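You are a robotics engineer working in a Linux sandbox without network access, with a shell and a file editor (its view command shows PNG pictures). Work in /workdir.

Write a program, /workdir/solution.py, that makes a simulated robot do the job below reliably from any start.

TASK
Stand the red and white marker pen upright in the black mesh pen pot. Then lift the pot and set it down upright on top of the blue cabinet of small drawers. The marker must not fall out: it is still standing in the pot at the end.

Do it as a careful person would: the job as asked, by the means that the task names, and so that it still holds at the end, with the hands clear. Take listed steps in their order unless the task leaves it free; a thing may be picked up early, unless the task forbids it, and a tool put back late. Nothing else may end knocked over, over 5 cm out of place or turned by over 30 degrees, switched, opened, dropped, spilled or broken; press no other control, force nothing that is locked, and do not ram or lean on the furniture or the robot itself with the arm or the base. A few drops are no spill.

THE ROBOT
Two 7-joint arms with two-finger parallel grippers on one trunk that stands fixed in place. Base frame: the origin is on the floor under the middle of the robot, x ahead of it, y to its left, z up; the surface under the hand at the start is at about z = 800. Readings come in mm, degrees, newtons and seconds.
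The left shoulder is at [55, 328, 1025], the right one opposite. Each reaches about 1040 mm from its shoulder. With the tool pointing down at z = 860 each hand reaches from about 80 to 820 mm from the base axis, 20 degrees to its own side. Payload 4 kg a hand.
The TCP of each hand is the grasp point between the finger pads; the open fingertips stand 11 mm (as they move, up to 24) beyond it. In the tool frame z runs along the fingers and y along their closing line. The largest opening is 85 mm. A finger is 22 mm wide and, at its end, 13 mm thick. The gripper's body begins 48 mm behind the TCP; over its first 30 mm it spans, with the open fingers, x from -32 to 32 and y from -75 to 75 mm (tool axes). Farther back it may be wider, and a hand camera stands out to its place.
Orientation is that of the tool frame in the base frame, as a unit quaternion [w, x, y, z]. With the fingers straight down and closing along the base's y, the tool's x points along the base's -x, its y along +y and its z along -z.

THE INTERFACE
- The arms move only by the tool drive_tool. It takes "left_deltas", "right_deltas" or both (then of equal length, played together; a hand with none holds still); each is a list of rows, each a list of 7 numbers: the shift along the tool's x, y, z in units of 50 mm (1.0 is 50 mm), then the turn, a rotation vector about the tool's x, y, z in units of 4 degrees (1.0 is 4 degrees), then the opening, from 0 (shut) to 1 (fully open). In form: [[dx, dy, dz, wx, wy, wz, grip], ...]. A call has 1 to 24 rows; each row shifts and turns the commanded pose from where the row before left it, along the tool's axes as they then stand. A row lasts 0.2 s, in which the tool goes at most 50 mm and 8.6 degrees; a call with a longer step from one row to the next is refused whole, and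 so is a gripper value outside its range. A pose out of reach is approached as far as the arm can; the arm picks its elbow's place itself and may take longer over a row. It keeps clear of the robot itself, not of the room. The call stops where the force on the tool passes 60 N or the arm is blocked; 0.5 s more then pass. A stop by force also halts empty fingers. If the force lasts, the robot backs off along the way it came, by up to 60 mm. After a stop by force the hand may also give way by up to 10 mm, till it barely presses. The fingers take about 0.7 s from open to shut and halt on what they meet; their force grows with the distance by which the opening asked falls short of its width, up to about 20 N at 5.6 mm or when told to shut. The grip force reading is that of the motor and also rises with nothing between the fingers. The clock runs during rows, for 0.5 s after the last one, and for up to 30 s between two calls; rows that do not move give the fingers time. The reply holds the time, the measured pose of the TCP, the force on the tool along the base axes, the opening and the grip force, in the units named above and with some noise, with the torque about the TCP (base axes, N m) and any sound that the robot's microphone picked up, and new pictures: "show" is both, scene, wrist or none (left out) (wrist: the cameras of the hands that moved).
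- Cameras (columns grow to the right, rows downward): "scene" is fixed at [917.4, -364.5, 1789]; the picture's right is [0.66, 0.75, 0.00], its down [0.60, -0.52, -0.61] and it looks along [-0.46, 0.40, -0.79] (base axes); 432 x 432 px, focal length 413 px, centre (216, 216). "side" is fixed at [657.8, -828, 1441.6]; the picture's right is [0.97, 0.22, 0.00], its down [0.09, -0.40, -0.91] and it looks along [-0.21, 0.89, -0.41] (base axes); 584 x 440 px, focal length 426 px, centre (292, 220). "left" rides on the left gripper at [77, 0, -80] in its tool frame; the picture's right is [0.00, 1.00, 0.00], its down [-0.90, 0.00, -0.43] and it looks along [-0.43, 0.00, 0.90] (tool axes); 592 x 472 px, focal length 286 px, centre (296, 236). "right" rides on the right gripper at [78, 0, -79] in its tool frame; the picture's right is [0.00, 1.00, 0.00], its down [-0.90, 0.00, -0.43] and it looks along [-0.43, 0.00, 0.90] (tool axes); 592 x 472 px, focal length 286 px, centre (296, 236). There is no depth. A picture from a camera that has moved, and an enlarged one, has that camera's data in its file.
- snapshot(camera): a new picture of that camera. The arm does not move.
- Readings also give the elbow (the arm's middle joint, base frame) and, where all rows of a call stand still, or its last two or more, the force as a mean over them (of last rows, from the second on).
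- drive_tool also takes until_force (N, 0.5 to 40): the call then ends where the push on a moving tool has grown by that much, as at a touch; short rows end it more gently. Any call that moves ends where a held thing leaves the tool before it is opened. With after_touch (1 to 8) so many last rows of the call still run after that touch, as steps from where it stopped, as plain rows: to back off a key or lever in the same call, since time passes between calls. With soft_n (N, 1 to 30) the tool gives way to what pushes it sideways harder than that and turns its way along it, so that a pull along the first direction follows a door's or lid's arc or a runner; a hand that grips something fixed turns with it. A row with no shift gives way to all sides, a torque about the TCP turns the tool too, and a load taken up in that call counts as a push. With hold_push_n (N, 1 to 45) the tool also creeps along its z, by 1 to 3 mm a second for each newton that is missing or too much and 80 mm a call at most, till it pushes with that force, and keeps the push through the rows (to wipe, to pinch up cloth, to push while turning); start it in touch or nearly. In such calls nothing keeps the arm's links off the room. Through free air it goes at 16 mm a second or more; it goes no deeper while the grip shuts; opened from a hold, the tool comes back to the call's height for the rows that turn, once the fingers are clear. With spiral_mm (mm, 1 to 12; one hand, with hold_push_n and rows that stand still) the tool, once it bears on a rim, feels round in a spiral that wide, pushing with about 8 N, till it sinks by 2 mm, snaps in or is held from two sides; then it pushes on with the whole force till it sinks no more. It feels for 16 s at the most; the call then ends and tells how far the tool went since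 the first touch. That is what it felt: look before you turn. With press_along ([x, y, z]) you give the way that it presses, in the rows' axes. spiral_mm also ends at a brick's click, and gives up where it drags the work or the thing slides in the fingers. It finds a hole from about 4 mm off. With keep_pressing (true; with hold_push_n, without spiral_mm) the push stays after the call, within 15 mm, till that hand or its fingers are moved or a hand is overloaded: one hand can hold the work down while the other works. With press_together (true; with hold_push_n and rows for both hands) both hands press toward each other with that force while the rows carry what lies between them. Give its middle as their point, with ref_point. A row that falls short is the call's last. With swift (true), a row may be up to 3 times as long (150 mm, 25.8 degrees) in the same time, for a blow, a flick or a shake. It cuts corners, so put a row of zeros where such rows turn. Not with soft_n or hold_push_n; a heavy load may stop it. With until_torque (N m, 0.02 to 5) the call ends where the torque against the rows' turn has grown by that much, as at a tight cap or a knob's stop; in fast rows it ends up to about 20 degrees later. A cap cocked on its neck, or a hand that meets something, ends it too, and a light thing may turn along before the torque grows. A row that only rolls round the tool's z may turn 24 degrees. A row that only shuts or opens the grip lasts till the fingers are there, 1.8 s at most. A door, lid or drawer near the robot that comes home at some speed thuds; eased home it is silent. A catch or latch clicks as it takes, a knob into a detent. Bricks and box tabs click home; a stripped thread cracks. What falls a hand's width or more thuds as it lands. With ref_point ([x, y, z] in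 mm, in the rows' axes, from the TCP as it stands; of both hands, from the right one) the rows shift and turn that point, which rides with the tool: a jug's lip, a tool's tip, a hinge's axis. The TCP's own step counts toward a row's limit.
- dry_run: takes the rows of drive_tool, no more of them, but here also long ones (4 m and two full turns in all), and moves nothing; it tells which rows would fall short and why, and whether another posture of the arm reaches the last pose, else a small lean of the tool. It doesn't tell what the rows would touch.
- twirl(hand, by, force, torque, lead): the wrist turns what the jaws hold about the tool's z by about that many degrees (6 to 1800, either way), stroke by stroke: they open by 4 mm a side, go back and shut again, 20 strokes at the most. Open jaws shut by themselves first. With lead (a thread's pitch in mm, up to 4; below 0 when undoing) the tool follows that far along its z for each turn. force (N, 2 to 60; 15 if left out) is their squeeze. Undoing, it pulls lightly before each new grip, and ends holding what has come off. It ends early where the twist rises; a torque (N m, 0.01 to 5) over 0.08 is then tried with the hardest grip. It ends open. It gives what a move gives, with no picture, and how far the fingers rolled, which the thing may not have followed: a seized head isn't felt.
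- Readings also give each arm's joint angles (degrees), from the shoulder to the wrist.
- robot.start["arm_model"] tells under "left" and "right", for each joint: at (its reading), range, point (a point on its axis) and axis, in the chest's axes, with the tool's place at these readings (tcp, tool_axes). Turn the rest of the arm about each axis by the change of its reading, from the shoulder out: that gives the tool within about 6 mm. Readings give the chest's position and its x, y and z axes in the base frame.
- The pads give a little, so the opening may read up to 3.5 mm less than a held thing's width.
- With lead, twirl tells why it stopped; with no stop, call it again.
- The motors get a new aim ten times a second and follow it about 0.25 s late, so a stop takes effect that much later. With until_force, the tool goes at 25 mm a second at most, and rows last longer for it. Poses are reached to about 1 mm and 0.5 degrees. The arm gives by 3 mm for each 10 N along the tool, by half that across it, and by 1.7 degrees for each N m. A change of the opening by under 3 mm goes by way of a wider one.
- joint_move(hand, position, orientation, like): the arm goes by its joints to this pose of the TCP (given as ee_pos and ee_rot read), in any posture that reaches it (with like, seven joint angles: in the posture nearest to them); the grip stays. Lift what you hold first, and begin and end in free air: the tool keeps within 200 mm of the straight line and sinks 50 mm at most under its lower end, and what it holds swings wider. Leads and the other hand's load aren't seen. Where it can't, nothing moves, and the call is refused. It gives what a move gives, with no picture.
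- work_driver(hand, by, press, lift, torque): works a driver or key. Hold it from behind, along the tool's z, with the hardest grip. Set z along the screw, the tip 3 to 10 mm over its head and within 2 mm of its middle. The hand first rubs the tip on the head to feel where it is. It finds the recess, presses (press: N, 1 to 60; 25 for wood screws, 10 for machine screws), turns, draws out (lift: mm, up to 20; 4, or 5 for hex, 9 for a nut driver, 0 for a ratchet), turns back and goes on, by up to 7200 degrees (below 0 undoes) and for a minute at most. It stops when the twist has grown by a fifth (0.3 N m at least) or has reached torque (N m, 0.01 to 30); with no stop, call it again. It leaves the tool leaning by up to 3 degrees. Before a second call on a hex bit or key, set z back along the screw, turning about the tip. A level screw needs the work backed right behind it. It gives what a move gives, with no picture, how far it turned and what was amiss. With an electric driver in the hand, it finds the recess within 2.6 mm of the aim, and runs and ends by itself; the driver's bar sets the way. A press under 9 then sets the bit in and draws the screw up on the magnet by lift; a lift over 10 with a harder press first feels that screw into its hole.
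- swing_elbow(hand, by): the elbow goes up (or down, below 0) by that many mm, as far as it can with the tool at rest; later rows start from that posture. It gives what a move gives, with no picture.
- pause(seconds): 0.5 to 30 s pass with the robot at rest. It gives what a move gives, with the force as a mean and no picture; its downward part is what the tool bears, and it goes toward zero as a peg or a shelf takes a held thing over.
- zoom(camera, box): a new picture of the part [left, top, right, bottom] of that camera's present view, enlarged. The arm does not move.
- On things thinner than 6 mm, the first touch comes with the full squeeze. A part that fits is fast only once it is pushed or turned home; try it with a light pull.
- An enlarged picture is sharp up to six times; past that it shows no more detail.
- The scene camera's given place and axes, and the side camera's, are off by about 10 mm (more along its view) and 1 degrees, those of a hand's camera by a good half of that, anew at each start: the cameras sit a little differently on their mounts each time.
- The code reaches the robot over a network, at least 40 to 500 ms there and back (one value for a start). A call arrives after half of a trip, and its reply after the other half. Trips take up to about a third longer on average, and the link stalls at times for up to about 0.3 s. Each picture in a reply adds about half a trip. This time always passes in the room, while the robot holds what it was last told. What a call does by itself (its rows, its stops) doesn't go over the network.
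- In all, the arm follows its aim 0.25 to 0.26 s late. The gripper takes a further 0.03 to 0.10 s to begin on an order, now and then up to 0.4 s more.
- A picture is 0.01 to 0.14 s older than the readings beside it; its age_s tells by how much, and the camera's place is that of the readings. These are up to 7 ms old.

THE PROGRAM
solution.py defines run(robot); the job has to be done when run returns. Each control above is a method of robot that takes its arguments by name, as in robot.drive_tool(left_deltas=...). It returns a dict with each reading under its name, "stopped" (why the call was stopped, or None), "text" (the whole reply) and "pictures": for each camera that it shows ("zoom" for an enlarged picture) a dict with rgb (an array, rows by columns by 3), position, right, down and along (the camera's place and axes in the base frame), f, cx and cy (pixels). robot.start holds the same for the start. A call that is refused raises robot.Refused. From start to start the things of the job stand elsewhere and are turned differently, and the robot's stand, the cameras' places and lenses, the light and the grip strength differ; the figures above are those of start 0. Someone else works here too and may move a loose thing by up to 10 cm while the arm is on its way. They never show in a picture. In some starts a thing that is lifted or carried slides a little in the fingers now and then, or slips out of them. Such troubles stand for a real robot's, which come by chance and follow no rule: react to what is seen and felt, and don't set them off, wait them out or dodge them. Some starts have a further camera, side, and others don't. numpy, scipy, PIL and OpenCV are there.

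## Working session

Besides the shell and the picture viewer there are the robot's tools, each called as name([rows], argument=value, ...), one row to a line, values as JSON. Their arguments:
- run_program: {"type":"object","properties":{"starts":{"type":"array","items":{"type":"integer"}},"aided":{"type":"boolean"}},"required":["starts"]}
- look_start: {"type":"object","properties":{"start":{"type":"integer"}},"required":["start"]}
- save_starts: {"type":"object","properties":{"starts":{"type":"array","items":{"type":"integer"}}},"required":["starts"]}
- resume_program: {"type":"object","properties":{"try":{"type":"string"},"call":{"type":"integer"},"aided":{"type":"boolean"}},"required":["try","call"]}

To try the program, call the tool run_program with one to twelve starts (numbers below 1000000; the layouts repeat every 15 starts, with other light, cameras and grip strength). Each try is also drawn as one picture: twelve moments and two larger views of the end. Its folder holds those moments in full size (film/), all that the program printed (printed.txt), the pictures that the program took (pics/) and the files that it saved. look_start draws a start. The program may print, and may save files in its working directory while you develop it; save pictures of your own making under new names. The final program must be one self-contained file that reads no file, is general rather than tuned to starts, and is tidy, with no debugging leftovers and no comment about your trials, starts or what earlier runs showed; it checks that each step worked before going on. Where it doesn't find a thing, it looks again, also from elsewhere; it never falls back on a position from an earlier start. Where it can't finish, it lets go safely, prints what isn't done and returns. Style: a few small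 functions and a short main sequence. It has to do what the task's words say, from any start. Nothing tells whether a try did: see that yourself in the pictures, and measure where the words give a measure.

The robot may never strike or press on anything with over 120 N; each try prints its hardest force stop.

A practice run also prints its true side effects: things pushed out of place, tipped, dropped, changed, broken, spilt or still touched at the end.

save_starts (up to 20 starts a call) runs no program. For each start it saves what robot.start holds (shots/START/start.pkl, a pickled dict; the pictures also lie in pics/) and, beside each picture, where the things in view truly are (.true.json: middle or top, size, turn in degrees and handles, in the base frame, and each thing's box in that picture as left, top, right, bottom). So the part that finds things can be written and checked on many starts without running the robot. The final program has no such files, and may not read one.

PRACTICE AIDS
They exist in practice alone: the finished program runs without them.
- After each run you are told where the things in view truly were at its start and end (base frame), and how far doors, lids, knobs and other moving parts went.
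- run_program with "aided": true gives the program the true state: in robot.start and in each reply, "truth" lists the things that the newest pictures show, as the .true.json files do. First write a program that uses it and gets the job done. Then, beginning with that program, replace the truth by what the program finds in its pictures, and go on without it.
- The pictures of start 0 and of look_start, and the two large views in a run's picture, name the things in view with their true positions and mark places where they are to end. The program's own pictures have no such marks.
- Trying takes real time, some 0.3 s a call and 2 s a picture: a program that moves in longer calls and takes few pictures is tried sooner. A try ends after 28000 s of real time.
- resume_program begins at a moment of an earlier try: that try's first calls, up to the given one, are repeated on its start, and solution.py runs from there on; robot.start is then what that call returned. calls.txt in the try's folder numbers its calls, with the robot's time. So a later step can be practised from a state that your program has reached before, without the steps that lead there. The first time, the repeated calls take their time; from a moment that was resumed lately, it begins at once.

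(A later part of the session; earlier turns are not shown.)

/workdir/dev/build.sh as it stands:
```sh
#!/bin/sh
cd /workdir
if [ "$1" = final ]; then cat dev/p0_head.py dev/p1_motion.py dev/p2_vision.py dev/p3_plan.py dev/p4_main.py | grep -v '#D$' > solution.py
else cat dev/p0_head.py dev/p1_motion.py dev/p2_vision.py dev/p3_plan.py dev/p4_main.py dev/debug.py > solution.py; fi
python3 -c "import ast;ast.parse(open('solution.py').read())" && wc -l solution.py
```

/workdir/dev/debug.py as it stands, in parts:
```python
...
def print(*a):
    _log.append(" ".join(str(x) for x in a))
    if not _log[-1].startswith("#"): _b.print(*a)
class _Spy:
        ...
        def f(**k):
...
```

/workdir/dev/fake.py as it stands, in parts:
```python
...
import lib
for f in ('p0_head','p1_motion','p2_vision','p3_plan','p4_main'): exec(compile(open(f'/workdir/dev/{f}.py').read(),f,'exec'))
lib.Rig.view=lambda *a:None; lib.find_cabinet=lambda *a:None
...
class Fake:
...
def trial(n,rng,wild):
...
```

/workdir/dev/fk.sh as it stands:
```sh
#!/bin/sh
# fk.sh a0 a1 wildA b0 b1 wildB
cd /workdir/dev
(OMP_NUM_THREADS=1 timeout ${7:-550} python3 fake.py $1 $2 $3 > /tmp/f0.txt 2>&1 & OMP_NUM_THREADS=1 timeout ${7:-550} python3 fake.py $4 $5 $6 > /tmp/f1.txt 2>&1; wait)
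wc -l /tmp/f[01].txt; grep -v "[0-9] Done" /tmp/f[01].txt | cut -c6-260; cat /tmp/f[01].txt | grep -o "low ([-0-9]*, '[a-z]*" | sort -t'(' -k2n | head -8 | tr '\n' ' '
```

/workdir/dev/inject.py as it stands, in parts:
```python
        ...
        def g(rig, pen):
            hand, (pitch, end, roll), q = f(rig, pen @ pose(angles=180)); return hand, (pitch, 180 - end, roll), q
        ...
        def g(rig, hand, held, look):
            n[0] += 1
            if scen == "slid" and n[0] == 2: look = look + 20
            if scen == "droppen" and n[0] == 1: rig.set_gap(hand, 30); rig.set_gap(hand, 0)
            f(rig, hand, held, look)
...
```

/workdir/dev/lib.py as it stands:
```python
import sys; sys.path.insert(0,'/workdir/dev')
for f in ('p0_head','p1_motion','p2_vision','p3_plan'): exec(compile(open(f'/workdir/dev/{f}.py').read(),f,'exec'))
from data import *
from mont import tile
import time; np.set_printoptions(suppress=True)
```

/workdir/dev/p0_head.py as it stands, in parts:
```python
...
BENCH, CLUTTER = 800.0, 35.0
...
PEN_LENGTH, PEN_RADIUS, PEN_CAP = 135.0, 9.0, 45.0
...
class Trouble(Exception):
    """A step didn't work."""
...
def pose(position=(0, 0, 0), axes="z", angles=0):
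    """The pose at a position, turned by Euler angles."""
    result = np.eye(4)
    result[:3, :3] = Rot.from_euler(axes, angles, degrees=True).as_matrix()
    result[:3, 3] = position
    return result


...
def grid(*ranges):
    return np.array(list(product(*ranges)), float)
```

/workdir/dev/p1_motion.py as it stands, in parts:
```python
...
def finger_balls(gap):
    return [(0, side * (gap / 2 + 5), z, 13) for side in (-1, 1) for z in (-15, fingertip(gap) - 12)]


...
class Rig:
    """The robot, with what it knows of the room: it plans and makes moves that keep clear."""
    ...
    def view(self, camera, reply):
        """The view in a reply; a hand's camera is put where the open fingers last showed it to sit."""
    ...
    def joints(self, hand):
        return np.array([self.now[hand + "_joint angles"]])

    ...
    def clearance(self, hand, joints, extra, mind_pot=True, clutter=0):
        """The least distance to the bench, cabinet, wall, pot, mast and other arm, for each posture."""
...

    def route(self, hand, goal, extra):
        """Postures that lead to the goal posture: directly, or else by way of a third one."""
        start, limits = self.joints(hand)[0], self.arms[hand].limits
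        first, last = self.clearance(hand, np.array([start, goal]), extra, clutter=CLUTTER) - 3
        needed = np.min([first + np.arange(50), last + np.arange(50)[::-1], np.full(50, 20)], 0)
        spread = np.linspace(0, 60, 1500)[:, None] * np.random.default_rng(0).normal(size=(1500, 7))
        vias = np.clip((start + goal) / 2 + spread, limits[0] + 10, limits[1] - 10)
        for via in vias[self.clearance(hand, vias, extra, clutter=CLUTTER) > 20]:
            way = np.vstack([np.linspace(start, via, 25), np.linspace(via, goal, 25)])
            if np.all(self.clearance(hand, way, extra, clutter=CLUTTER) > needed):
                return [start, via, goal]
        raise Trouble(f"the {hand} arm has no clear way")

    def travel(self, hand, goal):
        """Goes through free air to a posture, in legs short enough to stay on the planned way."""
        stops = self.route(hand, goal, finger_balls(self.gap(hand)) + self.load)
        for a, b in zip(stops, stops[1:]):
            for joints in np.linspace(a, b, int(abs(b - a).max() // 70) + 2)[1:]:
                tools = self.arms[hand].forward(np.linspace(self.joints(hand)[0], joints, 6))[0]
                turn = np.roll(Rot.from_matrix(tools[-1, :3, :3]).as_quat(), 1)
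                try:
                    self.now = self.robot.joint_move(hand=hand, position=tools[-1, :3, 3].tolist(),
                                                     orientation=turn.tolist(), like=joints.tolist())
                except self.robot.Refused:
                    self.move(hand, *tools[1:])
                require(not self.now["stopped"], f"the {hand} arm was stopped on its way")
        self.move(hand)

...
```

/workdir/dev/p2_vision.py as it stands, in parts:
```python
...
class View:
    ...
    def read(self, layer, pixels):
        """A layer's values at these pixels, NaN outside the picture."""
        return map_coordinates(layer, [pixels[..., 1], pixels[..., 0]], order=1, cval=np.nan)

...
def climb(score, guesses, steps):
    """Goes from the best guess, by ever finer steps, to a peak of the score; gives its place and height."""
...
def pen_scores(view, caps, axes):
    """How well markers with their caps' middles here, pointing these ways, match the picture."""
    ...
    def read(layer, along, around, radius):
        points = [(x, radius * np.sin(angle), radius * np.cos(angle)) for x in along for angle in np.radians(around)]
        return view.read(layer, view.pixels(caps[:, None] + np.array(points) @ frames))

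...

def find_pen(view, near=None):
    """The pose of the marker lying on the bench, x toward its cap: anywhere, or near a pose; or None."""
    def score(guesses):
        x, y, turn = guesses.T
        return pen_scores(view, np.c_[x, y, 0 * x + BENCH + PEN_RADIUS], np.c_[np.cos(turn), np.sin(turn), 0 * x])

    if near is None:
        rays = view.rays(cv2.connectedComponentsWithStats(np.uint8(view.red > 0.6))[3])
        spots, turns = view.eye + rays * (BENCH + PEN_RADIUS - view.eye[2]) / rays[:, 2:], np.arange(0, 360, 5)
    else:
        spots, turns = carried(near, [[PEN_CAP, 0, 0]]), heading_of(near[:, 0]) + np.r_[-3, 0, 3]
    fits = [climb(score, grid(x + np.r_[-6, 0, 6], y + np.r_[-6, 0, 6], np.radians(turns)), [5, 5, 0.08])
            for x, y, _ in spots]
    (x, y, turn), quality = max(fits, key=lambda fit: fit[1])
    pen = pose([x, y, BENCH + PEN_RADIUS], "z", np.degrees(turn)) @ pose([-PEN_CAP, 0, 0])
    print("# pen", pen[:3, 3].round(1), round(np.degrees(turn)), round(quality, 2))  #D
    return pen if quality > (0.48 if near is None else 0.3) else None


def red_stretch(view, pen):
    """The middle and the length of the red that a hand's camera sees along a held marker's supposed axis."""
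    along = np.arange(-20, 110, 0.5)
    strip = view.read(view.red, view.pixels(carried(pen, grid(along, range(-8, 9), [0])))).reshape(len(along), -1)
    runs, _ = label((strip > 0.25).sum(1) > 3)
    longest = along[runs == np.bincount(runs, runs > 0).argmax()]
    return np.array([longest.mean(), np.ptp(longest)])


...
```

```bash
cd /workdir/dev; cat > dbg0.py <<'EOF'
import fake, traceback
from fake import *
orig=Rig.route
def route(self,hand,goal,extra):
    try:
        r=orig(self,hand,goal,extra)
        return r
    except Trouble:
        start=self.joints(hand)[0]
        msg=[f.name for f in traceback.extract_stack()[-6:-1]]
        print('NOWAY',hand,msg,start.round(),goal.round(),self.clearance(hand,np.array([start,goal]),extra,clutter=CLUTTER).round(),self.clearance(hand,np.array([start,goal]),extra).round(),self.clearance(hand,np.linspace(start,goal,20),extra,clutter=CLUTTER).round(),file=sys.stderr)
        raise
Rig.route=route
ow=Fake.watch
def watch(s,h,Q,what):
    b=s.low; ow(s,h,Q,what)
    if s.low!=b and s.low[0]<12 and what=='joint':
        t=s.W['rig']
        print('LOW',s.low,[f.name for f in traceback.extract_stack()[-8:-1]],t.clearance(h,np.array(Q),finger_balls(s.g[h])).round(),t.clearance(h,np.array(Q),finger_balls(s.g[h]),mind_pot=False).round(),file=sys.stderr)
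Fake.watch=watch
for k,w in ((0,0),(15,0),(103,1)):
    trial(k%15,np.random.default_rng(k),w)
EOF
head -3 /tmp/f1.txt | cut -c1-100; tail -n 20 ~/.bash_history 2>/dev/null; OMP_NUM_THREADS=1 python3 dbg0.py
```

```text
10 [773.0, -112.0] [619.0, 8.0] 36  low (24, 'joint', 40) path 1110 cpu 13 Done: the pot stands on t
11 [707.0, 87.0] [546.0, 214.0] 122 moved low (23, 'joint', 76) path 1631 cpu 15 Done: the pot stand
12 [444.0, 45.0] [709.0, -142.0] 67 moved low (28, 'joint', 79) path 1813 cpu 13 Done: the pot stand
0 [617.0, 53.0] [353.0, -218.0] 159  low (17, 'joint', 92) path 2106 cpu 24 the left arm has no clear way.|Done: the pot stands on the cabine
0 [617.0, 53.0] [353.0, -218.0] 159  low (20, 'joint', 124) path 2545 cpu 25 the left arm has no clear way.|the left arm has no clear way.|Done: the pot stands on the cabine
13 [505.0, -143.0] [414.0, 156.0] 129 moved low (5, 'joint', 45) path 1594 cpu 18 Done: the pot stands on the cabineNOWAY left ['<genexpr>', 'attempt', 'do_job', 'stand_pen', 'travel'] [ -9.  19.   0. 114. -62.  49. 113.] [  53.   46.    0.   66. -115.  -88.   67.] [34. 12.] [34. 12.] [ 34.   2. -29. -58. -79. -84. -77. -70. -61. -53. -45. -48. -45. -60.
 -78. -90. -69. -46. -21.  12.]
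NOWAY left ['<genexpr>', 'attempt', 'do_job', 'stand_pen', 'travel'] [ -9.  19.   0. 113. -62.  49. 113.] [  53.   46.    0.   66. -115.  -88.   67.] [34. 12.] [34. 12.] [ 34.   2. -29. -57. -77. -83. -78. -70. -61. -53. -45. -46. -44. -59.
 -78. -90. -70. -47. -21.  12.]
NOWAY left ['<genexpr>', 'attempt', 'do_job', 'stand_pen', 'travel'] [ -9.  19.   0. 114. -62.  49. 113.] [  53.   46.    0.   65. -115.  -88.   67.] [35. 13.] [35. 13.] [ 35.   3. -28. -56. -76. -82. -77. -69. -60. -52. -44. -45. -42. -58.
 -76. -91. -70. -47. -21.  13.]
LOW (8, 'joint', 38) ['run', '<genexpr>', 'attempt', 'do_job', 'take_pen', 'travel', 'joint_move'] [173. 173. 173. 159. 132. 109.  89.  77.  56.  43.  38.   8.] [173. 173. 173. 159. 132. 109.  89.  77.  56.  43.  38.   8.]
LOW (5, 'joint', 45) ['run', '<genexpr>', 'attempt', 'let_go', 'park', 'travel', 'joint_move'] [  5.  19.  25.  46.  63.  80. 103. 130. 158. 173. 173. 173.] [  5.  19.  25.  46.  63.  80. 103. 130. 158. 173. 173. 173.]
```

```bash
cd /workdir/dev; python3 - <<'EOF'
import re
s=open('p1_motion.py').read()
a=s.index('    def route(self'); b=s.index('    def travel(self')
s=s[:a]+'''    def route(self, hand, goal, extra):
        """Postures that lead to the goal posture, as directly as the room allows."""
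        def clear(a, b):
            room, ramp = self.clearance(hand, np.linspace(a, b, 25), extra, clutter=CLUTTER), np.arange(25) - 3
            return np.all(room > np.minimum(np.minimum(room[0] + ramp, room[-1] + ramp[::-1]), 20))

        start, limits = self.joints(hand)[0], self.arms[hand].limits
        spread = np.linspace(0, 60, 1000)[:, None] * np.random.default_rng(0).normal(size=(1000, 7))
        vias = np.clip((start + goal) / 2 + spread, limits[0] + 10, limits[1] - 10)
        firsts, lasts = [], []
        for via in vias[self.clearance(hand, vias, extra, clutter=CLUTTER) > 23]:
            outward, onward = clear(start, via), clear(via, goal)
            if outward and onward:
                return [start, via, goal]
            firsts, lasts = firsts + [via] * int(outward), lasts + [via] * int(onward)
        for first, last in product(firsts[:30], lasts[:30]):
            if clear(first, last):
                return [start, first, last, goal]
        raise Trouble(f"the {hand} arm has no clear way")

'''+s[b:]
open('p1_motion.py','w').write(s)

s=open('p2_vision.py').read()
a=s.index('def find_pen(view'); b=s.index('def red_stretch')
s=s[:a]+'''def find_pen(view):
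    """The pose of the marker lying on the bench, x toward its cap; or None."""
    def score(guesses):
        x, y, turn = guesses.T
        return pen_scores(view, np.c_[x, y, 0 * x + BENCH + PEN_RADIUS], np.c_[np.cos(turn), np.sin(turn), 0 * x])

    rays = view.rays(cv2.connectedComponentsWithStats(np.uint8(view.red > 0.6))[3])
    spots, turns = view.eye + rays * (BENCH + PEN_RADIUS - view.eye[2]) / rays[:, 2:], np.radians(range(0, 360, 5))
    fits = [climb(score, grid(x + np.r_[-6, 0, 6], y + np.r_[-6, 0, 6], turns), [5, 5, 0.08]) for x, y, _ in spots]
    (x, y, turn), quality = max(fits, key=lambda fit: fit[1])
    pen = pose([x, y, BENCH + PEN_RADIUS], "z", np.degrees(turn)) @ pose([-PEN_CAP, 0, 0])
    print("# pen", pen[:3, 3].round(1), round(np.degrees(turn)), round(quality, 2))  #D
    return pen if quality > 0.48 else None


'''+s[b:]
open('p2_vision.py','w').write(s)
for f in ('p0_head','p1_motion','p2_vision','p3_plan','p4_main'):
    s=open(f+'.py').read().strip('\n')+'\n'
    if f!='p0_head': s='\n\n'+s
    open(f+'.py','w').write(s)
EOF
OMP_NUM_THREADS=1 python3 dbg0.py
```

```text
0 [617.0, 53.0] [353.0, -218.0] 159  low (16, 'joint', 50) path 1280 cpu 10 Done: the pot stands on the cabine
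0 [617.0, 53.0] [353.0, -218.0] 159  low (18, 'joint', 50) path 1273 cpu 10 Done: the pot stands on the cabine
13 [505.0, -143.0] [414.0, 156.0] 129 moved low (5, 'joint', 45) path 1594 cpu 16 Done: the pot stands on the cabineLOW (8, 'joint', 38) ['run', '<genexpr>', 'attempt', 'do_job', 'take_pen', 'travel', 'joint_move'] [173. 173. 173. 159. 132. 109.  89.  77.  56.  43.  38.   8.] [173. 173. 173. 159. 132. 109.  89.  77.  56.  43.  38.   8.]
LOW (5, 'joint', 45) ['run', '<genexpr>', 'attempt', 'let_go', 'park', 'travel', 'joint_move'] [  5.  19.  25.  46.  63.  80. 103. 130. 158. 173. 173. 173.] [  5.  19.  25.  46.  63.  80. 103. 130. 158. 173. 173. 173.]
```

```bash
cd /workdir; cat dev/debug.py; dev/build.sh; (cd dev; sh fk.sh 0 15 0 200 215 1)
```

```text
# ---- development logging (not part of the final program)
import pickle as _pickle, builtins as _b
_log = []; np.set_printoptions(suppress=True)
def print(*a):
    _log.append(" ".join(str(x) for x in a))
    if not _log[-1].startswith("#"): _b.print(*a)
class _Spy:
    def __init__(s, robot):
        s._r = robot; s.start = robot.start; s.Refused = robot.Refused; s.calls = [("start", {}, robot.start)]
    def __getattr__(s, name):
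        def f(**k):
            try: r = getattr(s._r, name)(**k)
            except s.Refused as e:
                print("REFUSED", name, e, k if name == "joint_move" else ""); raise
            s.calls.append((name, k, r))
            h = k.get("hand") or ("left" if "left_deltas" in k else "right" if "right_deltas" in k else None)
            line = f"# {len(s.calls)-1} {name} {h or k.get('camera','')}"
            if h and h + "_ee_pos" in r:
                line += f" t={r['time']} p={r[h+'_ee_pos']} gap={r[h+'_finger_gap']} F={r[h+'_ft_force']} q={np.round(r[h+'_joint angles']).astype(int).tolist()}"
            if r.get("stopped"): line += f" STOP {r['stopped']}"
            extra = [l for l in r["text"].split("\n") if not l.startswith(("time", "left", "right", "chest"))]
            if extra and name not in ("zoom", "snapshot"): line += f" {extra}"
            for t in r.get("truth", []):
                if t["name"] in ("marker pen", "pen pot"): line += f" | {t['name'][-3:]} {t['centre']} y{t['yaw']} t{t['tilt']}"
            print(line)
            return r
        return f
_run = run
def run(robot):
    spy = _Spy(robot)
    try: _run(spy)
    finally:
        open("log.txt", "w").write("\n".join(_log) + "\n")
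        _pickle.dump(spy.calls, open("calls.pkl", "wb"))
835 solution.py
  15 /tmp/f0.txt
  15 /tmp/f1.txt
  30 total
low (9, 'line low (16, 'joint low (16, 'joint low (18, 'joint low (20, 'joint low (22, 'joint low (22, 'joint low (22, 'joint 
```

run_program(starts=[32,33,34,35,36,37,38,39,40,41,42,45], aided=false)

```text
start 32: the program ran to its end; ended at 214 s after 101 calls; force stops 0; side effects: none; picture: runs/012_start32/film.png
truly, at the start (base frame, mm): marker pen middle [610.0, -196.0, 809.0], turned 133.0 degrees; pen pot middle [579.0, -45.0, 849.0], turned 132.0 degrees; small parts cabinet top top [819.0, 253.0, 1100.0], turned -45.0 degrees; top left small parts cabinet drawer middle [712.0, 352.0, 1048.0], slid to 0.0 (shut 0.0, open 125.0); second left small parts cabinet drawer middle [712.0, 352.0, 975.0], slid to 0.0 (shut 0.0, open 125.0); third left small parts cabinet drawer middle [712.0, 352.0, 902.0], slid to 0.0 (shut 0.0, open 125.0); top second small parts cabinet drawer middle [781.0, 284.0, 1048.0], slid to 0.0 (shut 0.0, open 125.0); second second small parts cabinet drawer middle [781.0, 284.0, 975.0], slid to 0.0 (shut 0.0, open 125.0)
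truly, at the end (base frame, mm): marker pen middle [831.0, 237.0, 1171.0], turned -45.0 degrees; pen pot middle [817.0, 251.0, 1149.0], turned 137.0 degrees; small parts cabinet top top [819.0, 253.0, 1100.0], turned -45.0 degrees; top left small parts cabinet drawer middle [712.0, 352.0, 1048.0], slid to 0.0 (shut 0.0, open 125.0); second left small parts cabinet drawer middle [712.0, 352.0, 975.0], slid to 0.0 (shut 0.0, open 125.0); top second small parts cabinet drawer middle [781.0, 284.0, 1048.0], slid to 0.0 (shut 0.0, open 125.0); third left small parts cabinet drawer middle [712.0, 352.0, 902.0], slid to 0.0 (shut 0.0, open 125.0); second second small parts cabinet drawer middle [781.0, 284.0, 975.0], slid to 0.0 (shut 0.0, open 125.0)
truly, parts that move: top left small parts cabinet drawer slides from 0 (shut) to 125 (open) mm: 0 at the start, 0 to 0 on the way, 0 at the end; second left small parts cabinet drawer slides from 0 (shut) to 125 (open) mm: 0 at the start, 0 to 0 on the way, 0 at the end; third left small parts cabinet drawer slides from 0 (shut) to 125 (open) mm: 0 at the start, 0 to 0 on the way, 0 at the end; top second small parts cabinet drawer slides from 0 (shut) to 125 (open) mm: 0 at the start, 0 to 0 on the way, 0 at the end; second second small parts cabinet drawer slides from 0 (shut) to 125 (open) mm: 0 at the start, 0 to 0 on the way, 0 at the end; top third small parts cabinet drawer slides from 0 (shut) to 125 (open) mm: 0 at the start, 0 to 0 on the way, 0 at the end; top right small parts cabinet drawer slides from 0 (shut) to 125 (open) mm: 0 at the start, 0 to 0 on the way, 0 at the end; second third small parts cabinet drawer slides from 0 (shut) to 125 (open) mm: 0 at the start, 0 to 0 on the way, 0 at the end
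Done: the pot stands on the cabinet with the marker in it.

start 33: the program ran to its end; ended at 249 s after 133 calls; force stops 0; side effects: none; picture: runs/012_start33/film.png
truly, at the start (base frame, mm): marker pen middle [636.0, -240.0, 809.0], turned 142.0 degrees; pen pot middle [669.0, -71.0, 849.0], turned 12.0 degrees; small parts cabinet top top [819.0, 324.0, 1100.0], turned -45.0 degrees; top left small parts cabinet drawer middle [712.0, 423.0, 1048.0], slid to 0.0 (shut 0.0, open 125.0); second left small parts cabinet drawer middle [712.0, 423.0, 975.0], slid to 0.0 (shut 0.0, open 125.0); top second small parts cabinet drawer middle [781.0, 355.0, 1048.0], slid to 0.0 (shut 0.0, open 125.0); third left small parts cabinet drawer middle [712.0, 423.0, 902.0], slid to 0.0 (shut 0.0, open 125.0); second second small parts cabinet drawer middle [781.0, 355.0, 975.0], slid to 0.0 (shut 0.0, open 125.0)
truly, at the end (base frame, mm): marker pen middle [813.0, 345.0, 1171.0], turned 90.0 degrees; pen pot middle [815.0, 326.0, 1149.0], turned 12.0 degrees; small parts cabinet top top [819.0, 324.0, 1100.0], turned -45.0 degrees; top left small parts cabinet drawer middle [712.0, 423.0, 1048.0], slid to 0.0 (shut 0.0, open 125.0); second left small parts cabinet drawer middle [712.0, 423.0, 975.0], slid to 0.0 (shut 0.0, open 125.0); top second small parts cabinet drawer middle [781.0, 355.0, 1048.0], slid to 0.0 (shut 0.0, open 125.0); second second small parts cabinet drawer middle [781.0, 355.0, 975.0], slid to 0.0 (shut 0.0, open 125.0); third left small parts cabinet drawer middle [712.0, 423.0, 902.0], slid to 0.0 (shut 0.0, open 125.0)
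truly, parts that move: top left small parts cabinet drawer slides from 0 (shut) to 125 (open) mm: 0 at the start, 0 to 0 on the way, 0 at the end; second left small parts cabinet drawer slides from 0 (shut) to 125 (open) mm: 0 at the start, 0 to 0 on the way, 0 at the end; top second small parts cabinet drawer slides from 0 (shut) to 125 (open) mm: 0 at the start, 0 to 0 on the way, 0 at the end; third left small parts cabinet drawer slides from 0 (shut) to 125 (open) mm: 0 at the start, 0 to 0 on the way, 0 at the end; second second small parts cabinet drawer slides from 0 (shut) to 125 (open) mm: 0 at the start, 0 to 0 on the way, 0 at the end; top third small parts cabinet drawer slides from 0 (shut) to 125 (open) mm: 0 at the start, 0 to 0 on the way, 0 at the end; top right small parts cabinet drawer slides from 0 (shut) to 125 (open) mm: 0 at the start, 0 to 0 on the way, 0 at the end; second third small parts cabinet drawer slides from 0 (shut) to 125 (open) mm: 0 at the start, 0 to 0 on the way, 0 at the end
Stopped short: the marker isn't between the fingers.
Done: the pot stands on the cabinet with the marker in it.

start 34: the program ran to its end; ended at 270 s after 129 calls; force stops 0; side effects: none; picture: runs/012_start34/film.png
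truly, at the start (base frame, mm): marker pen middle [549.0, -90.0, 809.0], turned 164.0 degrees; pen pot middle [543.0, 204.0, 849.0], turned -36.0 degrees; small parts cabinet top top [819.0, 324.0, 1100.0], turned -45.0 degrees; coin cell middle [694.0, 387.0, 1032.0], turned 45.0 degrees; top left small parts cabinet drawer middle [712.0, 423.0, 1048.0], slid to 0.0 (shut 0.0, open 125.0)
truly, at the end (base frame, mm): marker pen middle [833.0, 337.0, 1171.0], turned 26.0 degrees; pen pot middle [817.0, 321.0, 1149.0], turned -52.0 degrees; small parts cabinet top top [819.0, 324.0, 1100.0], turned -45.0 degrees; top left small parts cabinet drawer middle [712.0, 423.0, 1048.0], slid to 0.0 (shut 0.0, open 125.0); second left small parts cabinet drawer middle [712.0, 423.0, 975.0], slid to 0.0 (shut 0.0, open 125.0); top second small parts cabinet drawer middle [781.0, 355.0, 1048.0], slid to 0.0 (shut 0.0, open 125.0); second second small parts cabinet drawer middle [781.0, 355.0, 975.0], slid to 0.0 (shut 0.0, open 125.0); third left small parts cabinet drawer middle [712.0, 423.0, 902.0], slid to 0.0 (shut 0.0, open 125.0)
truly, parts that move: top left small parts cabinet drawer slides from 0 (shut) to 125 (open) mm: 0 at the start, 0 to 0 on the way, 0 at the end; second left small parts cabinet drawer slides from 0 (shut) to 125 (open) mm: 0 at the start, 0 to 0 on the way, 0 at the end; top second small parts cabinet drawer slides from 0 (shut) to 125 (open) mm: 0 at the start, 0 to 0 on the way, 0 at the end; second second small parts cabinet drawer slides from 0 (shut) to 125 (open) mm: 0 at the start, 0 to 0 on the way, 0 at the end; third left small parts cabinet drawer slides from 0 (shut) to 125 (open) mm: 0 at the start, 0 to 0 on the way, 0 at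 the end; top third small parts cabinet drawer slides from 0 (shut) to 125 (open) mm: 0 at the start, 0 to 0 on the way, 0 at the end; top right small parts cabinet drawer slides from 0 (shut) to 125 (open) mm: 0 at the start, 0 to 0 on the way, 0 at the end; second third small parts cabinet drawer slides from 0 (shut) to 125 (open) mm: 0 at the start, 0 to 0 on the way, 0 at the end
Stopped short: the marker isn't where it was.
Done: the pot stands on the cabinet with the marker in it.

start 35: the program ran to its end; ended at 196 s after 99 calls; force stops 0; side effects: none; picture: runs/012_start35/film.png
truly, at the start (base frame, mm): marker pen middle [757.0, -165.0, 809.0], turned 37.0 degrees; pen pot middle [650.0, -62.0, 849.0], turned -37.0 degrees; small parts cabinet top top [854.0, 147.0, 1100.0], turned -45.0 degrees; top left small parts cabinet drawer middle [748.0, 246.0, 1048.0], slid to 0.0 (shut 0.0, open 125.0); second left small parts cabinet drawer middle [748.0, 246.0, 975.0], slid to 0.0 (shut 0.0, open 125.0); third left small parts cabinet drawer middle [748.0, 246.0, 902.0], slid to 0.0 (shut 0.0, open 125.0)
truly, at the end (base frame, mm): marker pen middle [866.0, 130.0, 1171.0], turned -28.0 degrees; pen pot middle [850.0, 143.0, 1149.0], turned -35.0 degrees; small parts cabinet top top [854.0, 147.0, 1100.0], turned -45.0 degrees; top left small parts cabinet drawer middle [748.0, 246.0, 1048.0], slid to 0.0 (shut 0.0, open 125.0); second left small parts cabinet drawer middle [748.0, 246.0, 975.0], slid to 0.0 (shut 0.0, open 125.0); top second small parts cabinet drawer middle [816.0, 178.0, 1048.0], slid to 0.0 (shut 0.0, open 125.0); third left small parts cabinet drawer middle [748.0, 246.0, 902.0], slid to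 0.0 (shut 0.0, open 125.0)
truly, parts that move: top left small parts cabinet drawer slides from 0 (shut) to 125 (open) mm: 0 at the start, 0 to 0 on the way, 0 at the end; second left small parts cabinet drawer slides from 0 (shut) to 125 (open) mm: 0 at the start, 0 to 0 on the way, 0 at the end; third left small parts cabinet drawer slides from 0 (shut) to 125 (open) mm: 0 at the start, 0 to 0 on the way, 0 at the end; top second small parts cabinet drawer slides from 0 (shut) to 125 (open) mm: 0 at the start, 0 to 0 on the way, 0 at the end; top third small parts cabinet drawer slides from 0 (shut) to 125 (open) mm: 0 at the start, 0 to 0 on the way, 0 at the end; top right small parts cabinet drawer slides from 0 (shut) to 125 (open) mm: 0 at the start, 0 to 0 on the way, 0 at the end; second second small parts cabinet drawer slides from 0 (shut) to 125 (open) mm: 0 at the start, 0 to 0 on the way, 0 at the end; second third small parts cabinet drawer slides from 0 (shut) to 125 (open) mm: 0 at the start, 0 to 0 on the way, 0 at the end
REFUSED joint_move it found no way there; nothing moved {'hand': 'right', 'position': [650.1539782793953, -65.40170937377331, 1066.898325916227], 'orientation': [0.28534522519222577, 0.6177130697107844, -0.2564338806587923, 0.6864767518414224], 'like': [63.07186361951472, 61.6813206980257, 22.805828925444768, 69.21253352774367, 74.89999969204493, 86.78030825973869, -126.87856954857415]}
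Done: the pot stands on the cabinet with the marker in it.

start 36: the program ran to its end; ended at 311 s after 132 calls; force stops 0; side effects: none; picture: runs/012_start36/film.png
truly, at the start (base frame, mm): marker pen middle [387.0, -23.0, 809.0], turned -12.0 degrees; pen pot middle [482.0, 208.0, 849.0], turned -158.0 degrees; small parts cabinet top top [783.0, 288.0, 1100.0], turned -45.0 degrees; coin cell middle [658.0, 352.0, 1032.0], turned 45.0 degrees; top left small parts cabinet drawer middle [677.0, 388.0, 1048.0], slid to 0.0 (shut 0.0, open 125.0); coin cell middle [727.0, 284.0, 1032.0], turned 145.0 degrees
truly, at the end (base frame, mm): marker pen middle [792.0, 302.0, 1171.0], turned 60.0 degrees; pen pot middle [784.0, 284.0, 1149.0], turned -174.0 degrees; small parts cabinet top top [783.0, 288.0, 1100.0], turned -45.0 degrees; top left small parts cabinet drawer middle [677.0, 388.0, 1048.0], slid to 0.0 (shut 0.0, open 125.0); second left small parts cabinet drawer middle [677.0, 388.0, 975.0], slid to 0.0 (shut 0.0, open 125.0); top second small parts cabinet drawer middle [746.0, 319.0, 1048.0], slid to 0.0 (shut 0.0, open 125.0); second second small parts cabinet drawer middle [746.0, 319.0, 975.0], slid to 0.0 (shut 0.0, open 125.0); third left small parts cabinet drawer middle [677.0, 388.0, 902.0], slid to 0.0 (shut 0.0, open 125.0); top third small parts cabinet drawer middle [814.0, 251.0, 1048.0], slid to 0.0 (shut 0.0, open 125.0); third second small parts cabinet drawer middle [746.0, 319.0, 902.0], slid to 0.0 (shut 0.0, open 125.0)
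truly, parts that move: top left small parts cabinet drawer slides from 0 (shut) to 125 (open) mm: 0 at the start, 0 to 0 on the way, 0 at the end; second left small parts cabinet drawer slides from 0 (shut) to 125 (open) mm: 0 at the start, 0 to 0 on the way, 0 at the end; top second small parts cabinet drawer slides from 0 (shut) to 125 (open) mm: 0 at the start, 0 to 0 on the way, 0 at the end; second second small parts cabinet drawer slides from 0 (shut) to 125 (open) mm: 0 at the start, 0 to 0 on the way, 0 at the end; third left small parts cabinet drawer slides from 0 (shut) to 125 (open) mm: 0 at the start, 0 to 0 on the way, 0 at the end; top third small parts cabinet drawer slides from 0 (shut) to 125 (open) mm: 0 at the start, 0 to 0 on the way, 0 at the end; third second small parts cabinet drawer slides from 0 (shut) to 125 (open) mm: 0 at the start, 0 to 0 on the way, 0 at the end; top right small parts cabinet drawer slides from 0 (shut) to 125 (open) mm: 0 at the start, 0 to 0 on the way, 0 at the end
Stopped short: the marker isn't where it was.
REFUSED joint_move it found no way there; nothing moved {'hand': 'right', 'position': [402.66542197062245, 160.67374638591082, 1098.3477044126582], 'orientation': [-0.30491671797042436, 0.8384673349577537, 0.26149051641751936, 0.36826761075973774], 'like': [44.685816897527246, 10.822064238094754, -10.288168327523598, 112.53507735567621, 71.47843145750068, -0.8069345856834005, -91.00312057398295]}
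REFUSED joint_move it found no way there; nothing moved {'hand': 'right', 'position': [480.64628257557604, 207.78989527827616, 1077.3147816807348], 'orientation': [-0.3307534577839668, 0.664713360254704, 0.5117298852542863, 0.43230871307490987], 'like': [37.27864793185124, 27.025023911300753, 0.1602098885646571, 101.54073564884105, 76.8261891941675, -35.19885367310937, -56.343945534668]}
Done: the pot stands on the cabinet with the marker in it.

start 37: the program ran to its end; ended at 265 s after 134 calls; force stops 0; side effects: none; picture: runs/012_start37/film.png
truly, at the start (base frame, mm): marker pen middle [701.0, 19.0, 809.0], turned 96.0 degrees; pen pot middle [561.0, 132.0, 849.0], turned 6.0 degrees; small parts cabinet top top [783.0, 288.0, 1100.0], turned -45.0 degrees; coin cell middle [658.0, 352.0, 1032.0], turned 45.0 degrees
truly, at the end (base frame, mm): marker pen middle [800.0, 284.0, 1170.0], turned -174.0 degrees; pen pot middle [782.0, 282.0, 1149.0], turned 5.0 degrees; small parts cabinet top top [783.0, 288.0, 1100.0], turned -45.0 degrees; top left small parts cabinet drawer middle [677.0, 388.0, 1048.0], slid to 0.0 (shut 0.0, open 125.0); second left small parts cabinet drawer middle [677.0, 388.0, 975.0], slid to 0.0 (shut 0.0, open 125.0); top second small parts cabinet drawer middle [746.0, 319.0, 1048.0], slid to 0.0 (shut 0.0, open 125.0); second second small parts cabinet drawer middle [746.0, 319.0, 975.0], slid to 0.0 (shut 0.0, open 125.0); third left small parts cabinet drawer middle [677.0, 388.0, 902.0], slid to 0.0 (shut 0.0, open 125.0); top third small parts cabinet drawer middle [814.0, 251.0, 1048.0], slid to 0.0 (shut 0.0, open 125.0); third second small parts cabinet drawer middle [746.0, 319.0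, 902.0], slid to 0.0 (shut 0.0, open 125.0)
truly, parts that move: top left small parts cabinet drawer slides from 0 (shut) to 125 (open) mm: 0 at the start, 0 to 0 on the way, 0 at the end; top second small parts cabinet drawer slides from 0 (shut) to 125 (open) mm: 0 at the start, 0 to 0 on the way, 0 at the end; second left small parts cabinet drawer slides from 0 (shut) to 125 (open) mm: 0 at the start, 0 to 0 on the way, 0 at the end; second second small parts cabinet drawer slides from 0 (shut) to 125 (open) mm: 0 at the start, 0 to 0 on the way, 0 at the end; third left small parts cabinet drawer slides from 0 (shut) to 125 (open) mm: 0 at the start, 0 to 0 on the way, 0 at the end; top third small parts cabinet drawer slides from 0 (shut) to 125 (open) mm: 0 at the start, 0 to 0 on the way, 0 at the end; third second small parts cabinet drawer slides from 0 (shut) to 125 (open) mm: 0 at the start, 0 to 0 on the way, 0 at the end; top right small parts cabinet drawer slides from 0 (shut) to 125 (open) mm: 0 at the start, 0 to 0 on the way, 0 at the end
Stopped short: the marker isn't where it was.
Done: the pot stands on the cabinet with the marker in it.

start 38: the program ran to its end; ended at 302 s after 128 calls; force stops 0; side effects: none; picture: runs/012_start38/film.png
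truly, at the start (base frame, mm): marker pen middle [451.0, -54.0, 809.0], turned 128.0 degrees; pen pot middle [721.0, 66.0, 849.0], turned -169.0 degrees; small parts cabinet top top [819.0, 324.0, 1100.0], turned -45.0 degrees; nail brush middle [776.0, -213.0, 817.0], turned -25.0 degrees
truly, at the end (base frame, mm): marker pen middle [824.0, 340.0, 1171.0], turned 82.0 degrees; pen pot middle [817.0, 321.0, 1149.0], turned -164.0 degrees; small parts cabinet top top [819.0, 324.0, 1100.0], turned -45.0 degrees; top left small parts cabinet drawer middle [712.0, 423.0, 1048.0], slid to 0.0 (shut 0.0, open 125.0); second left small parts cabinet drawer middle [712.0, 423.0, 975.0], slid to 0.0 (shut 0.0, open 125.0); top second small parts cabinet drawer middle [781.0, 355.0, 1048.0], slid to 0.0 (shut 0.0, open 125.0); second second small parts cabinet drawer middle [781.0, 355.0, 975.0], slid to 0.0 (shut 0.0, open 125.0); third left small parts cabinet drawer middle [712.0, 423.0, 902.0], slid to 0.0 (shut 0.0, open 125.0)
truly, parts that move: top left small parts cabinet drawer slides from 0 (shut) to 125 (open) mm: 0 at the start, 0 to 0 on the way, 0 at the end; second left small parts cabinet drawer slides from 0 (shut) to 125 (open) mm: 0 at the start, 0 to 0 on the way, 0 at the end; top second small parts cabinet drawer slides from 0 (shut) to 125 (open) mm: 0 at the start, 0 to 0 on the way, 0 at the end; second second small parts cabinet drawer slides from 0 (shut) to 125 (open) mm: 0 at the start, 0 to 0 on the way, 0 at the end; third left small parts cabinet drawer slides from 0 (shut) to 125 (open) mm: 0 at the start, 0 to 0 on the way, 0 at the end; top third small parts cabinet drawer slides from 0 (shut) to 125 (open) mm: 0 at the start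, 0 to 0 on the way, 0 at the end; top right small parts cabinet drawer slides from 0 (shut) to 125 (open) mm: 0 at the start, 0 to 0 on the way, 0 at the end; second third small parts cabinet drawer slides from 0 (shut) to 125 (open) mm: 0 at the start, 0 to 0 on the way, 0 at the end
Stopped short: the marker isn't where it was.
Done: the pot stands on the cabinet with the marker in it.

start 39: the program ran to its end; ended at 229 s after 101 calls; force stops 0; side effects: none; picture: runs/012_start39/film.png
truly, at the start (base frame, mm): marker pen middle [725.0, -226.0, 809.0], turned -142.0 degrees; pen pot middle [655.0, 117.0, 849.0], turned 17.0 degrees; small parts cabinet top top [783.0, 288.0, 1100.0], turned -45.0 degrees; nail brush middle [688.0, -373.0, 817.0], turned -25.0 degrees; coin cell middle [658.0, 352.0, 1032.0], turned 45.0 degrees
truly, at the end (base frame, mm): marker pen middle [789.0, 285.0, 1170.0], turned -14.0 degrees; pen pot middle [772.0, 287.0, 1149.0], turned 2.0 degrees; small parts cabinet top top [783.0, 288.0, 1100.0], turned -45.0 degrees; coin cell middle [658.0, 352.0, 1032.0], turned 45.0 degrees; top left small parts cabinet drawer middle [677.0, 388.0, 1048.0], slid to 0.0 (shut 0.0, open 125.0); coin cell middle [727.0, 284.0, 1032.0], turned 145.0 degrees; second left small parts cabinet drawer middle [677.0, 388.0, 975.0], slid to 0.0 (shut 0.0, open 125.0); top second small parts cabinet drawer middle [746.0, 319.0, 1048.0], slid to 0.0 (shut 0.0, open 125.0); second second small parts cabinet drawer middle [746.0, 319.0, 975.0], slid to 0.0 (shut 0.0, open 125.0); third left small parts cabinet drawer middle [677.0, 388.0, 902.0], slid to 0.0 (shut 0.0, open 125.0); top third small parts cabinet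 drawer middle [814.0, 251.0, 1048.0], slid to 0.0 (shut 0.0, open 125.0); third second small parts cabinet drawer middle [746.0, 319.0, 902.0], slid to 0.0 (shut 0.0, open 125.0)
truly, parts that move: top left small parts cabinet drawer slides from 0 (shut) to 125 (open) mm: 0 at the start, 0 to 0 on the way, 0 at the end; top second small parts cabinet drawer slides from 0 (shut) to 125 (open) mm: 0 at the start, 0 to 0 on the way, 0 at the end; second left small parts cabinet drawer slides from 0 (shut) to 125 (open) mm: 0 at the start, 0 to 0 on the way, 0 at the end; second second small parts cabinet drawer slides from 0 (shut) to 125 (open) mm: 0 at the start, 0 to 0 on the way, 0 at the end; third left small parts cabinet drawer slides from 0 (shut) to 125 (open) mm: 0 at the start, 0 to 0 on the way, 0 at the end; top third small parts cabinet drawer slides from 0 (shut) to 125 (open) mm: 0 at the start, 0 to 0 on the way, 0 at the end; third second small parts cabinet drawer slides from 0 (shut) to 125 (open) mm: 0 at the start, 0 to 0 on the way, 0 at the end; top right small parts cabinet drawer slides from 0 (shut) to 125 (open) mm: 0 at the start, 0 to 0 on the way, 0 at the end
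Done: the pot stands on the cabinet with the marker in it.

start 40: the program ran to its end; ended at 288 s after 136 calls; force stops 0; side effects: none; picture: runs/012_start40/film.png
truly, at the start (base frame, mm): marker pen middle [709.0, -206.0, 809.0], turned 145.0 degrees; pen pot middle [445.0, -1.0, 849.0], turned -51.0 degrees; small parts cabinet top top [783.0, 288.0, 1100.0], turned -45.0 degrees; coin cell middle [658.0, 352.0, 1032.0], turned 45.0 degrees
truly, at the end (base frame, mm): marker pen middle [787.0, 270.0, 1171.0], turned -92.0 degrees; pen pot middle [781.0, 290.0, 1149.0], turned -111.0 degrees; small parts cabinet top top [783.0, 288.0, 1100.0], turned -45.0 degrees; top left small parts cabinet drawer middle [677.0, 388.0, 1048.0], slid to 0.0 (shut 0.0, open 125.0); second left small parts cabinet drawer middle [677.0, 388.0, 975.0], slid to 0.0 (shut 0.0, open 125.0); top second small parts cabinet drawer middle [746.0, 319.0, 1048.0], slid to 0.0 (shut 0.0, open 125.0); second second small parts cabinet drawer middle [746.0, 319.0, 975.0], slid to 0.0 (shut 0.0, open 125.0); third left small parts cabinet drawer middle [677.0, 388.0, 902.0], slid to 0.0 (shut 0.0, open 125.0); top third small parts cabinet drawer middle [814.0, 251.0, 1048.0], slid to 0.0 (shut 0.0, open 125.0); third second small parts cabinet drawer middle [746.0, 319.0, 902.0], slid to 0.0 (shut 0.0, open 125.0)
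truly, parts that move: top left small parts cabinet drawer slides from 0 (shut) to 125 (open) mm: 0 at the start, 0 to 0 on the way, 0 at the end; top second small parts cabinet drawer slides from 0 (shut) to 125 (open) mm: 0 at the start, 0 to 0 on the way, 0 at the end; second left small parts cabinet drawer slides from 0 (shut) to 125 (open) mm: 0 at the start, 0 to 0 on the way, 0 at the end; second second small parts cabinet drawer slides from 0 (shut) to 125 (open) mm: 0 at the start, 0 to 0 on the way, 0 at the end; top third small parts cabinet drawer slides from 0 (shut) to 125 (open) mm: 0 at the start, 0 to 0 on the way, 0 at the end; third left small parts cabinet drawer slides from 0 (shut) to 125 (open) mm: 0 at the start, 0 to 0 on the way, 0 at the end; third second small parts cabinet drawer slides from 0 (shut) to 125 (open) mm: 0 at the start, 0 to 0 on the way, 0 at the end; top right small parts cabinet drawer slides from 0 (shut) to 125 (open) mm: 0 at the start, 0 to 0 on the way, 0 at the end
Stopped short: the marker isn't between the fingers.
Done: the pot stands on the cabinet with the marker in it.

start 41: the program ran to its end; ended at 205 s after 93 calls; force stops 0; side effects: none; picture: runs/012_start41/film.png
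truly, at the start (base frame, mm): marker pen middle [615.0, -102.0, 809.0], turned 36.0 degrees; pen pot middle [689.0, 117.0, 849.0], turned -156.0 degrees; small parts cabinet top top [783.0, 288.0, 1100.0], turned -45.0 degrees; nail brush middle [689.0, -371.0, 817.0], turned -25.0 degrees; coin cell middle [658.0, 352.0, 1032.0], turned 45.0 degrees
truly, at the end (base frame, mm): marker pen middle [788.0, 304.0, 1171.0], turned 47.0 degrees; pen pot middle [776.0, 288.0, 1149.0], turned -156.0 degrees; small parts cabinet top top [783.0, 288.0, 1100.0], turned -45.0 degrees; coin cell middle [658.0, 352.0, 1032.0], turned 45.0 degrees; top left small parts cabinet drawer middle [677.0, 388.0, 1048.0], slid to 0.0 (shut 0.0, open 125.0); coin cell middle [727.0, 284.0, 1032.0], turned 145.0 degrees; second left small parts cabinet drawer middle [677.0, 388.0, 975.0], slid to 0.0 (shut 0.0, open 125.0); top second small parts cabinet drawer middle [746.0, 319.0, 1048.0], slid to 0.0 (shut 0.0, open 125.0); second second small parts cabinet drawer middle [746.0, 319.0, 975.0], slid to 0.0 (shut 0.0, open 125.0); third left small parts cabinet drawer middle [677.0, 388.0, 902.0], slid to 0.0 (shut 0.0, open 125.0); top third small parts cabinet drawer middle [814.0, 251.0, 1048.0], slid to 0.0 (shut 0.0, open 125.0); third second small parts cabinet drawer middle [746.0, 319.0, 902.0], slid to 0.0 (shut 0.0, open 125.0)
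truly, parts that move: top left small parts cabinet drawer slides from 0 (shut) to 125 (open) mm: 0 at the start, 0 to 0 on the way, 0 at the end; top second small parts cabinet drawer slides from 0 (shut) to 125 (open) mm: 0 at the start, 0 to 0 on the way, 0 at the end; second left small parts cabinet drawer slides from 0 (shut) to 125 (open) mm: 0 at the start, 0 to 0 on the way, 0 at the end; second second small parts cabinet drawer slides from 0 (shut) to 125 (open) mm: 0 at the start, 0 to 0 on the way, 0 at the end; third left small parts cabinet drawer slides from 0 (shut) to 125 (open) mm: 0 at the start, 0 to 0 on the way, 0 at the end; top third small parts cabinet drawer slides from 0 (shut) to 125 (open) mm: 0 at the start, 0 to 0 on the way, 0 at the end; third second small parts cabinet drawer slides from 0 (shut) to 125 (open) mm: 0 at the start, 0 to 0 on the way, 0 at the end; top right small parts cabinet drawer slides from 0 (shut) to 125 (open) mm: 0 at the start, 0 to 0 on the way, 0 at the end
Done: the pot stands on the cabinet with the marker in it.

start 42: the program ran to its end; ended at 214 s after 100 calls; force stops 0; side effects: none; picture: runs/012_start42/film.png
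truly, at the start (base frame, mm): marker pen middle [616.0, -284.0, 809.0], turned -62.0 degrees; pen pot middle [440.0, -6.0, 849.0], turned -121.0 degrees; small parts cabinet top top [783.0, 288.0, 1100.0], turned -45.0 degrees; top left small parts cabinet drawer middle [677.0, 388.0, 1048.0], slid to 0.0 (shut 0.0, open 125.0); second left small parts cabinet drawer middle [677.0, 388.0, 975.0], slid to 0.0 (shut 0.0, open 125.0); top second small parts cabinet drawer middle [746.0, 319.0, 1048.0], slid to 0.0 (shut 0.0, open 125.0); third left small parts cabinet drawer middle [677.0, 388.0, 902.0], slid to 0.0 (shut 0.0, open 125.0); second second small parts cabinet drawer middle [746.0, 319.0, 975.0], slid to 0.0 (shut 0.0, open 125.0); bottom left small parts cabinet drawer middle [677.0, 388.0, 829.0], slid to 0.0 (shut 0.0, open 125.0); third second small parts cabinet drawer middle [746.0, 319.0, 902.0], slid to 0.0 (shut 0.0, open 125.0)
truly, at the end (base frame, mm): marker pen middle [771.0, 270.0, 1171.0], turned -106.0 degrees; pen pot middle [779.0, 289.0, 1149.0], turned 162.0 degrees; small parts cabinet top top [783.0, 288.0, 1100.0], turned -45.0 degrees; top left small parts cabinet drawer middle [677.0, 388.0, 1048.0], slid to 0.0 (shut 0.0, open 125.0); second left small parts cabinet drawer middle [677.0, 388.0, 975.0], slid to 0.0 (shut 0.0, open 125.0); top second small parts cabinet drawer middle [746.0, 319.0, 1048.0], slid to 0.0 (shut 0.0, open 125.0); second second small parts cabinet drawer middle [746.0, 319.0, 975.0], slid to 0.0 (shut 0.0, open 125.0); third left small parts cabinet drawer middle [677.0, 388.0, 902.0], slid to 0.0 (shut 0.0, open 125.0); top third small parts cabinet drawer middle [814.0, 251.0, 1048.0], slid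 to 0.0 (shut 0.0, open 125.0); third second small parts cabinet drawer middle [746.0, 319.0, 902.0], slid to 0.0 (shut 0.0, open 125.0)
truly, parts that move: top left small parts cabinet drawer slides from 0 (shut) to 125 (open) mm: 0 at the start, 0 to 0 on the way, 0 at the end; second left small parts cabinet drawer slides from 0 (shut) to 125 (open) mm: 0 at the start, 0 to 0 on the way, 0 at the end; top second small parts cabinet drawer slides from 0 (shut) to 125 (open) mm: 0 at the start, 0 to 0 on the way, 0 at the end; third left small parts cabinet drawer slides from 0 (shut) to 125 (open) mm: 0 at the start, 0 to 0 on the way, 0 at the end; second second small parts cabinet drawer slides from 0 (shut) to 125 (open) mm: 0 at the start, 0 to 0 on the way, 0 at the end; bottom left small parts cabinet drawer slides from 0 (shut) to 125 (open) mm: 0 at the start, 0 to 0 on the way, 0 at the end; third second small parts cabinet drawer slides from 0 (shut) to 125 (open) mm: 0 at the start, 0 to 0 on the way, 0 at the end; top third small parts cabinet drawer slides from 0 (shut) to 125 (open) mm: 0 at the start, 0 to 0 on the way, 0 at the end
Done: the pot stands on the cabinet with the marker in it.

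start 45: the program ran to its end; ended at 234 s after 100 calls; force stops 0; side effects: none; picture: runs/012_start45/film.png
truly, at the start (base frame, mm): marker pen middle [353.0, -218.0, 809.0], turned 159.0 degrees; pen pot middle [617.0, 53.0, 849.0], turned -99.0 degrees; small parts cabinet top top [783.0, 76.0, 1100.0], turned -45.0 degrees; nail brush middle [654.0, -374.0, 817.0], turned -25.0 degrees; top left small parts cabinet drawer middle [677.0, 176.0, 1048.0], slid to 0.0 (shut 0.0, open 125.0); second left small parts cabinet drawer middle [677.0, 176.0, 975.0], slid to 0.0 (shut 0.0, open 125.0); third left small parts cabinet drawer middle [677.0, 176.0, 902.0], slid to 0.0 (shut 0.0, open 125.0); top second small parts cabinet drawer middle [746.0, 107.0, 1048.0], slid to 0.0 (shut 0.0, open 125.0)
truly, at the end (base frame, mm): marker pen middle [794.0, 87.0, 1171.0], turned 59.0 degrees; pen pot middle [783.0, 70.0, 1149.0], turned -89.0 degrees; small parts cabinet top top [783.0, 76.0, 1100.0], turned -45.0 degrees; coin cell middle [663.0, 178.0, 1032.0], turned 95.0 degrees; top left small parts cabinet drawer middle [677.0, 176.0, 1048.0], slid to 0.0 (shut 0.0, open 125.0); coin cell middle [658.0, 140.0, 1032.0], turned 45.0 degrees; second left small parts cabinet drawer middle [677.0, 176.0, 975.0], slid to 0.0 (shut 0.0, open 125.0); coin cell middle [731.0, 110.0, 1032.0], turned -165.0 degrees; top second small parts cabinet drawer middle [746.0, 107.0, 1048.0], slid to 0.0 (shut 0.0, open 125.0); third left small parts cabinet drawer middle [677.0, 176.0, 902.0], slid to 0.0 (shut 0.0, open 125.0); coin cell middle [727.0, 71.0, 1032.0], turned 145.0 degrees; second second small parts cabinet drawer middle [746.0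, 107.0, 975.0], slid to 0.0 (shut 0.0, open 125.0)
truly, parts that move: top left small parts cabinet drawer slides from 0 (shut) to 125 (open) mm: 0 at the start, 0 to 0 on the way, 0 at the end; second left small parts cabinet drawer slides from 0 (shut) to 125 (open) mm: 0 at the start, 0 to 0 on the way, 0 at the end; third left small parts cabinet drawer slides from 0 (shut) to 125 (open) mm: 0 at the start, 0 to 0 on the way, 0 at the end; top second small parts cabinet drawer slides from 0 (shut) to 125 (open) mm: 0 at the start, 0 to 0 on the way, 0 at the end; second second small parts cabinet drawer slides from 0 (shut) to 125 (open) mm: 0 at the start, 0 to 0 on the way, 0 at the end; top third small parts cabinet drawer slides from 0 (shut) to 125 (open) mm: 0 at the start, 0 to 0 on the way, 0 at the end; top right small parts cabinet drawer slides from 0 (shut) to 125 (open) mm: 0 at the start, 0 to 0 on the way, 0 at the end; second third small parts cabinet drawer slides from 0 (shut) to 125 (open) mm: 0 at the start, 0 to 0 on the way, 0 at the end
Done: the pot stands on the cabinet with the marker in it.
```

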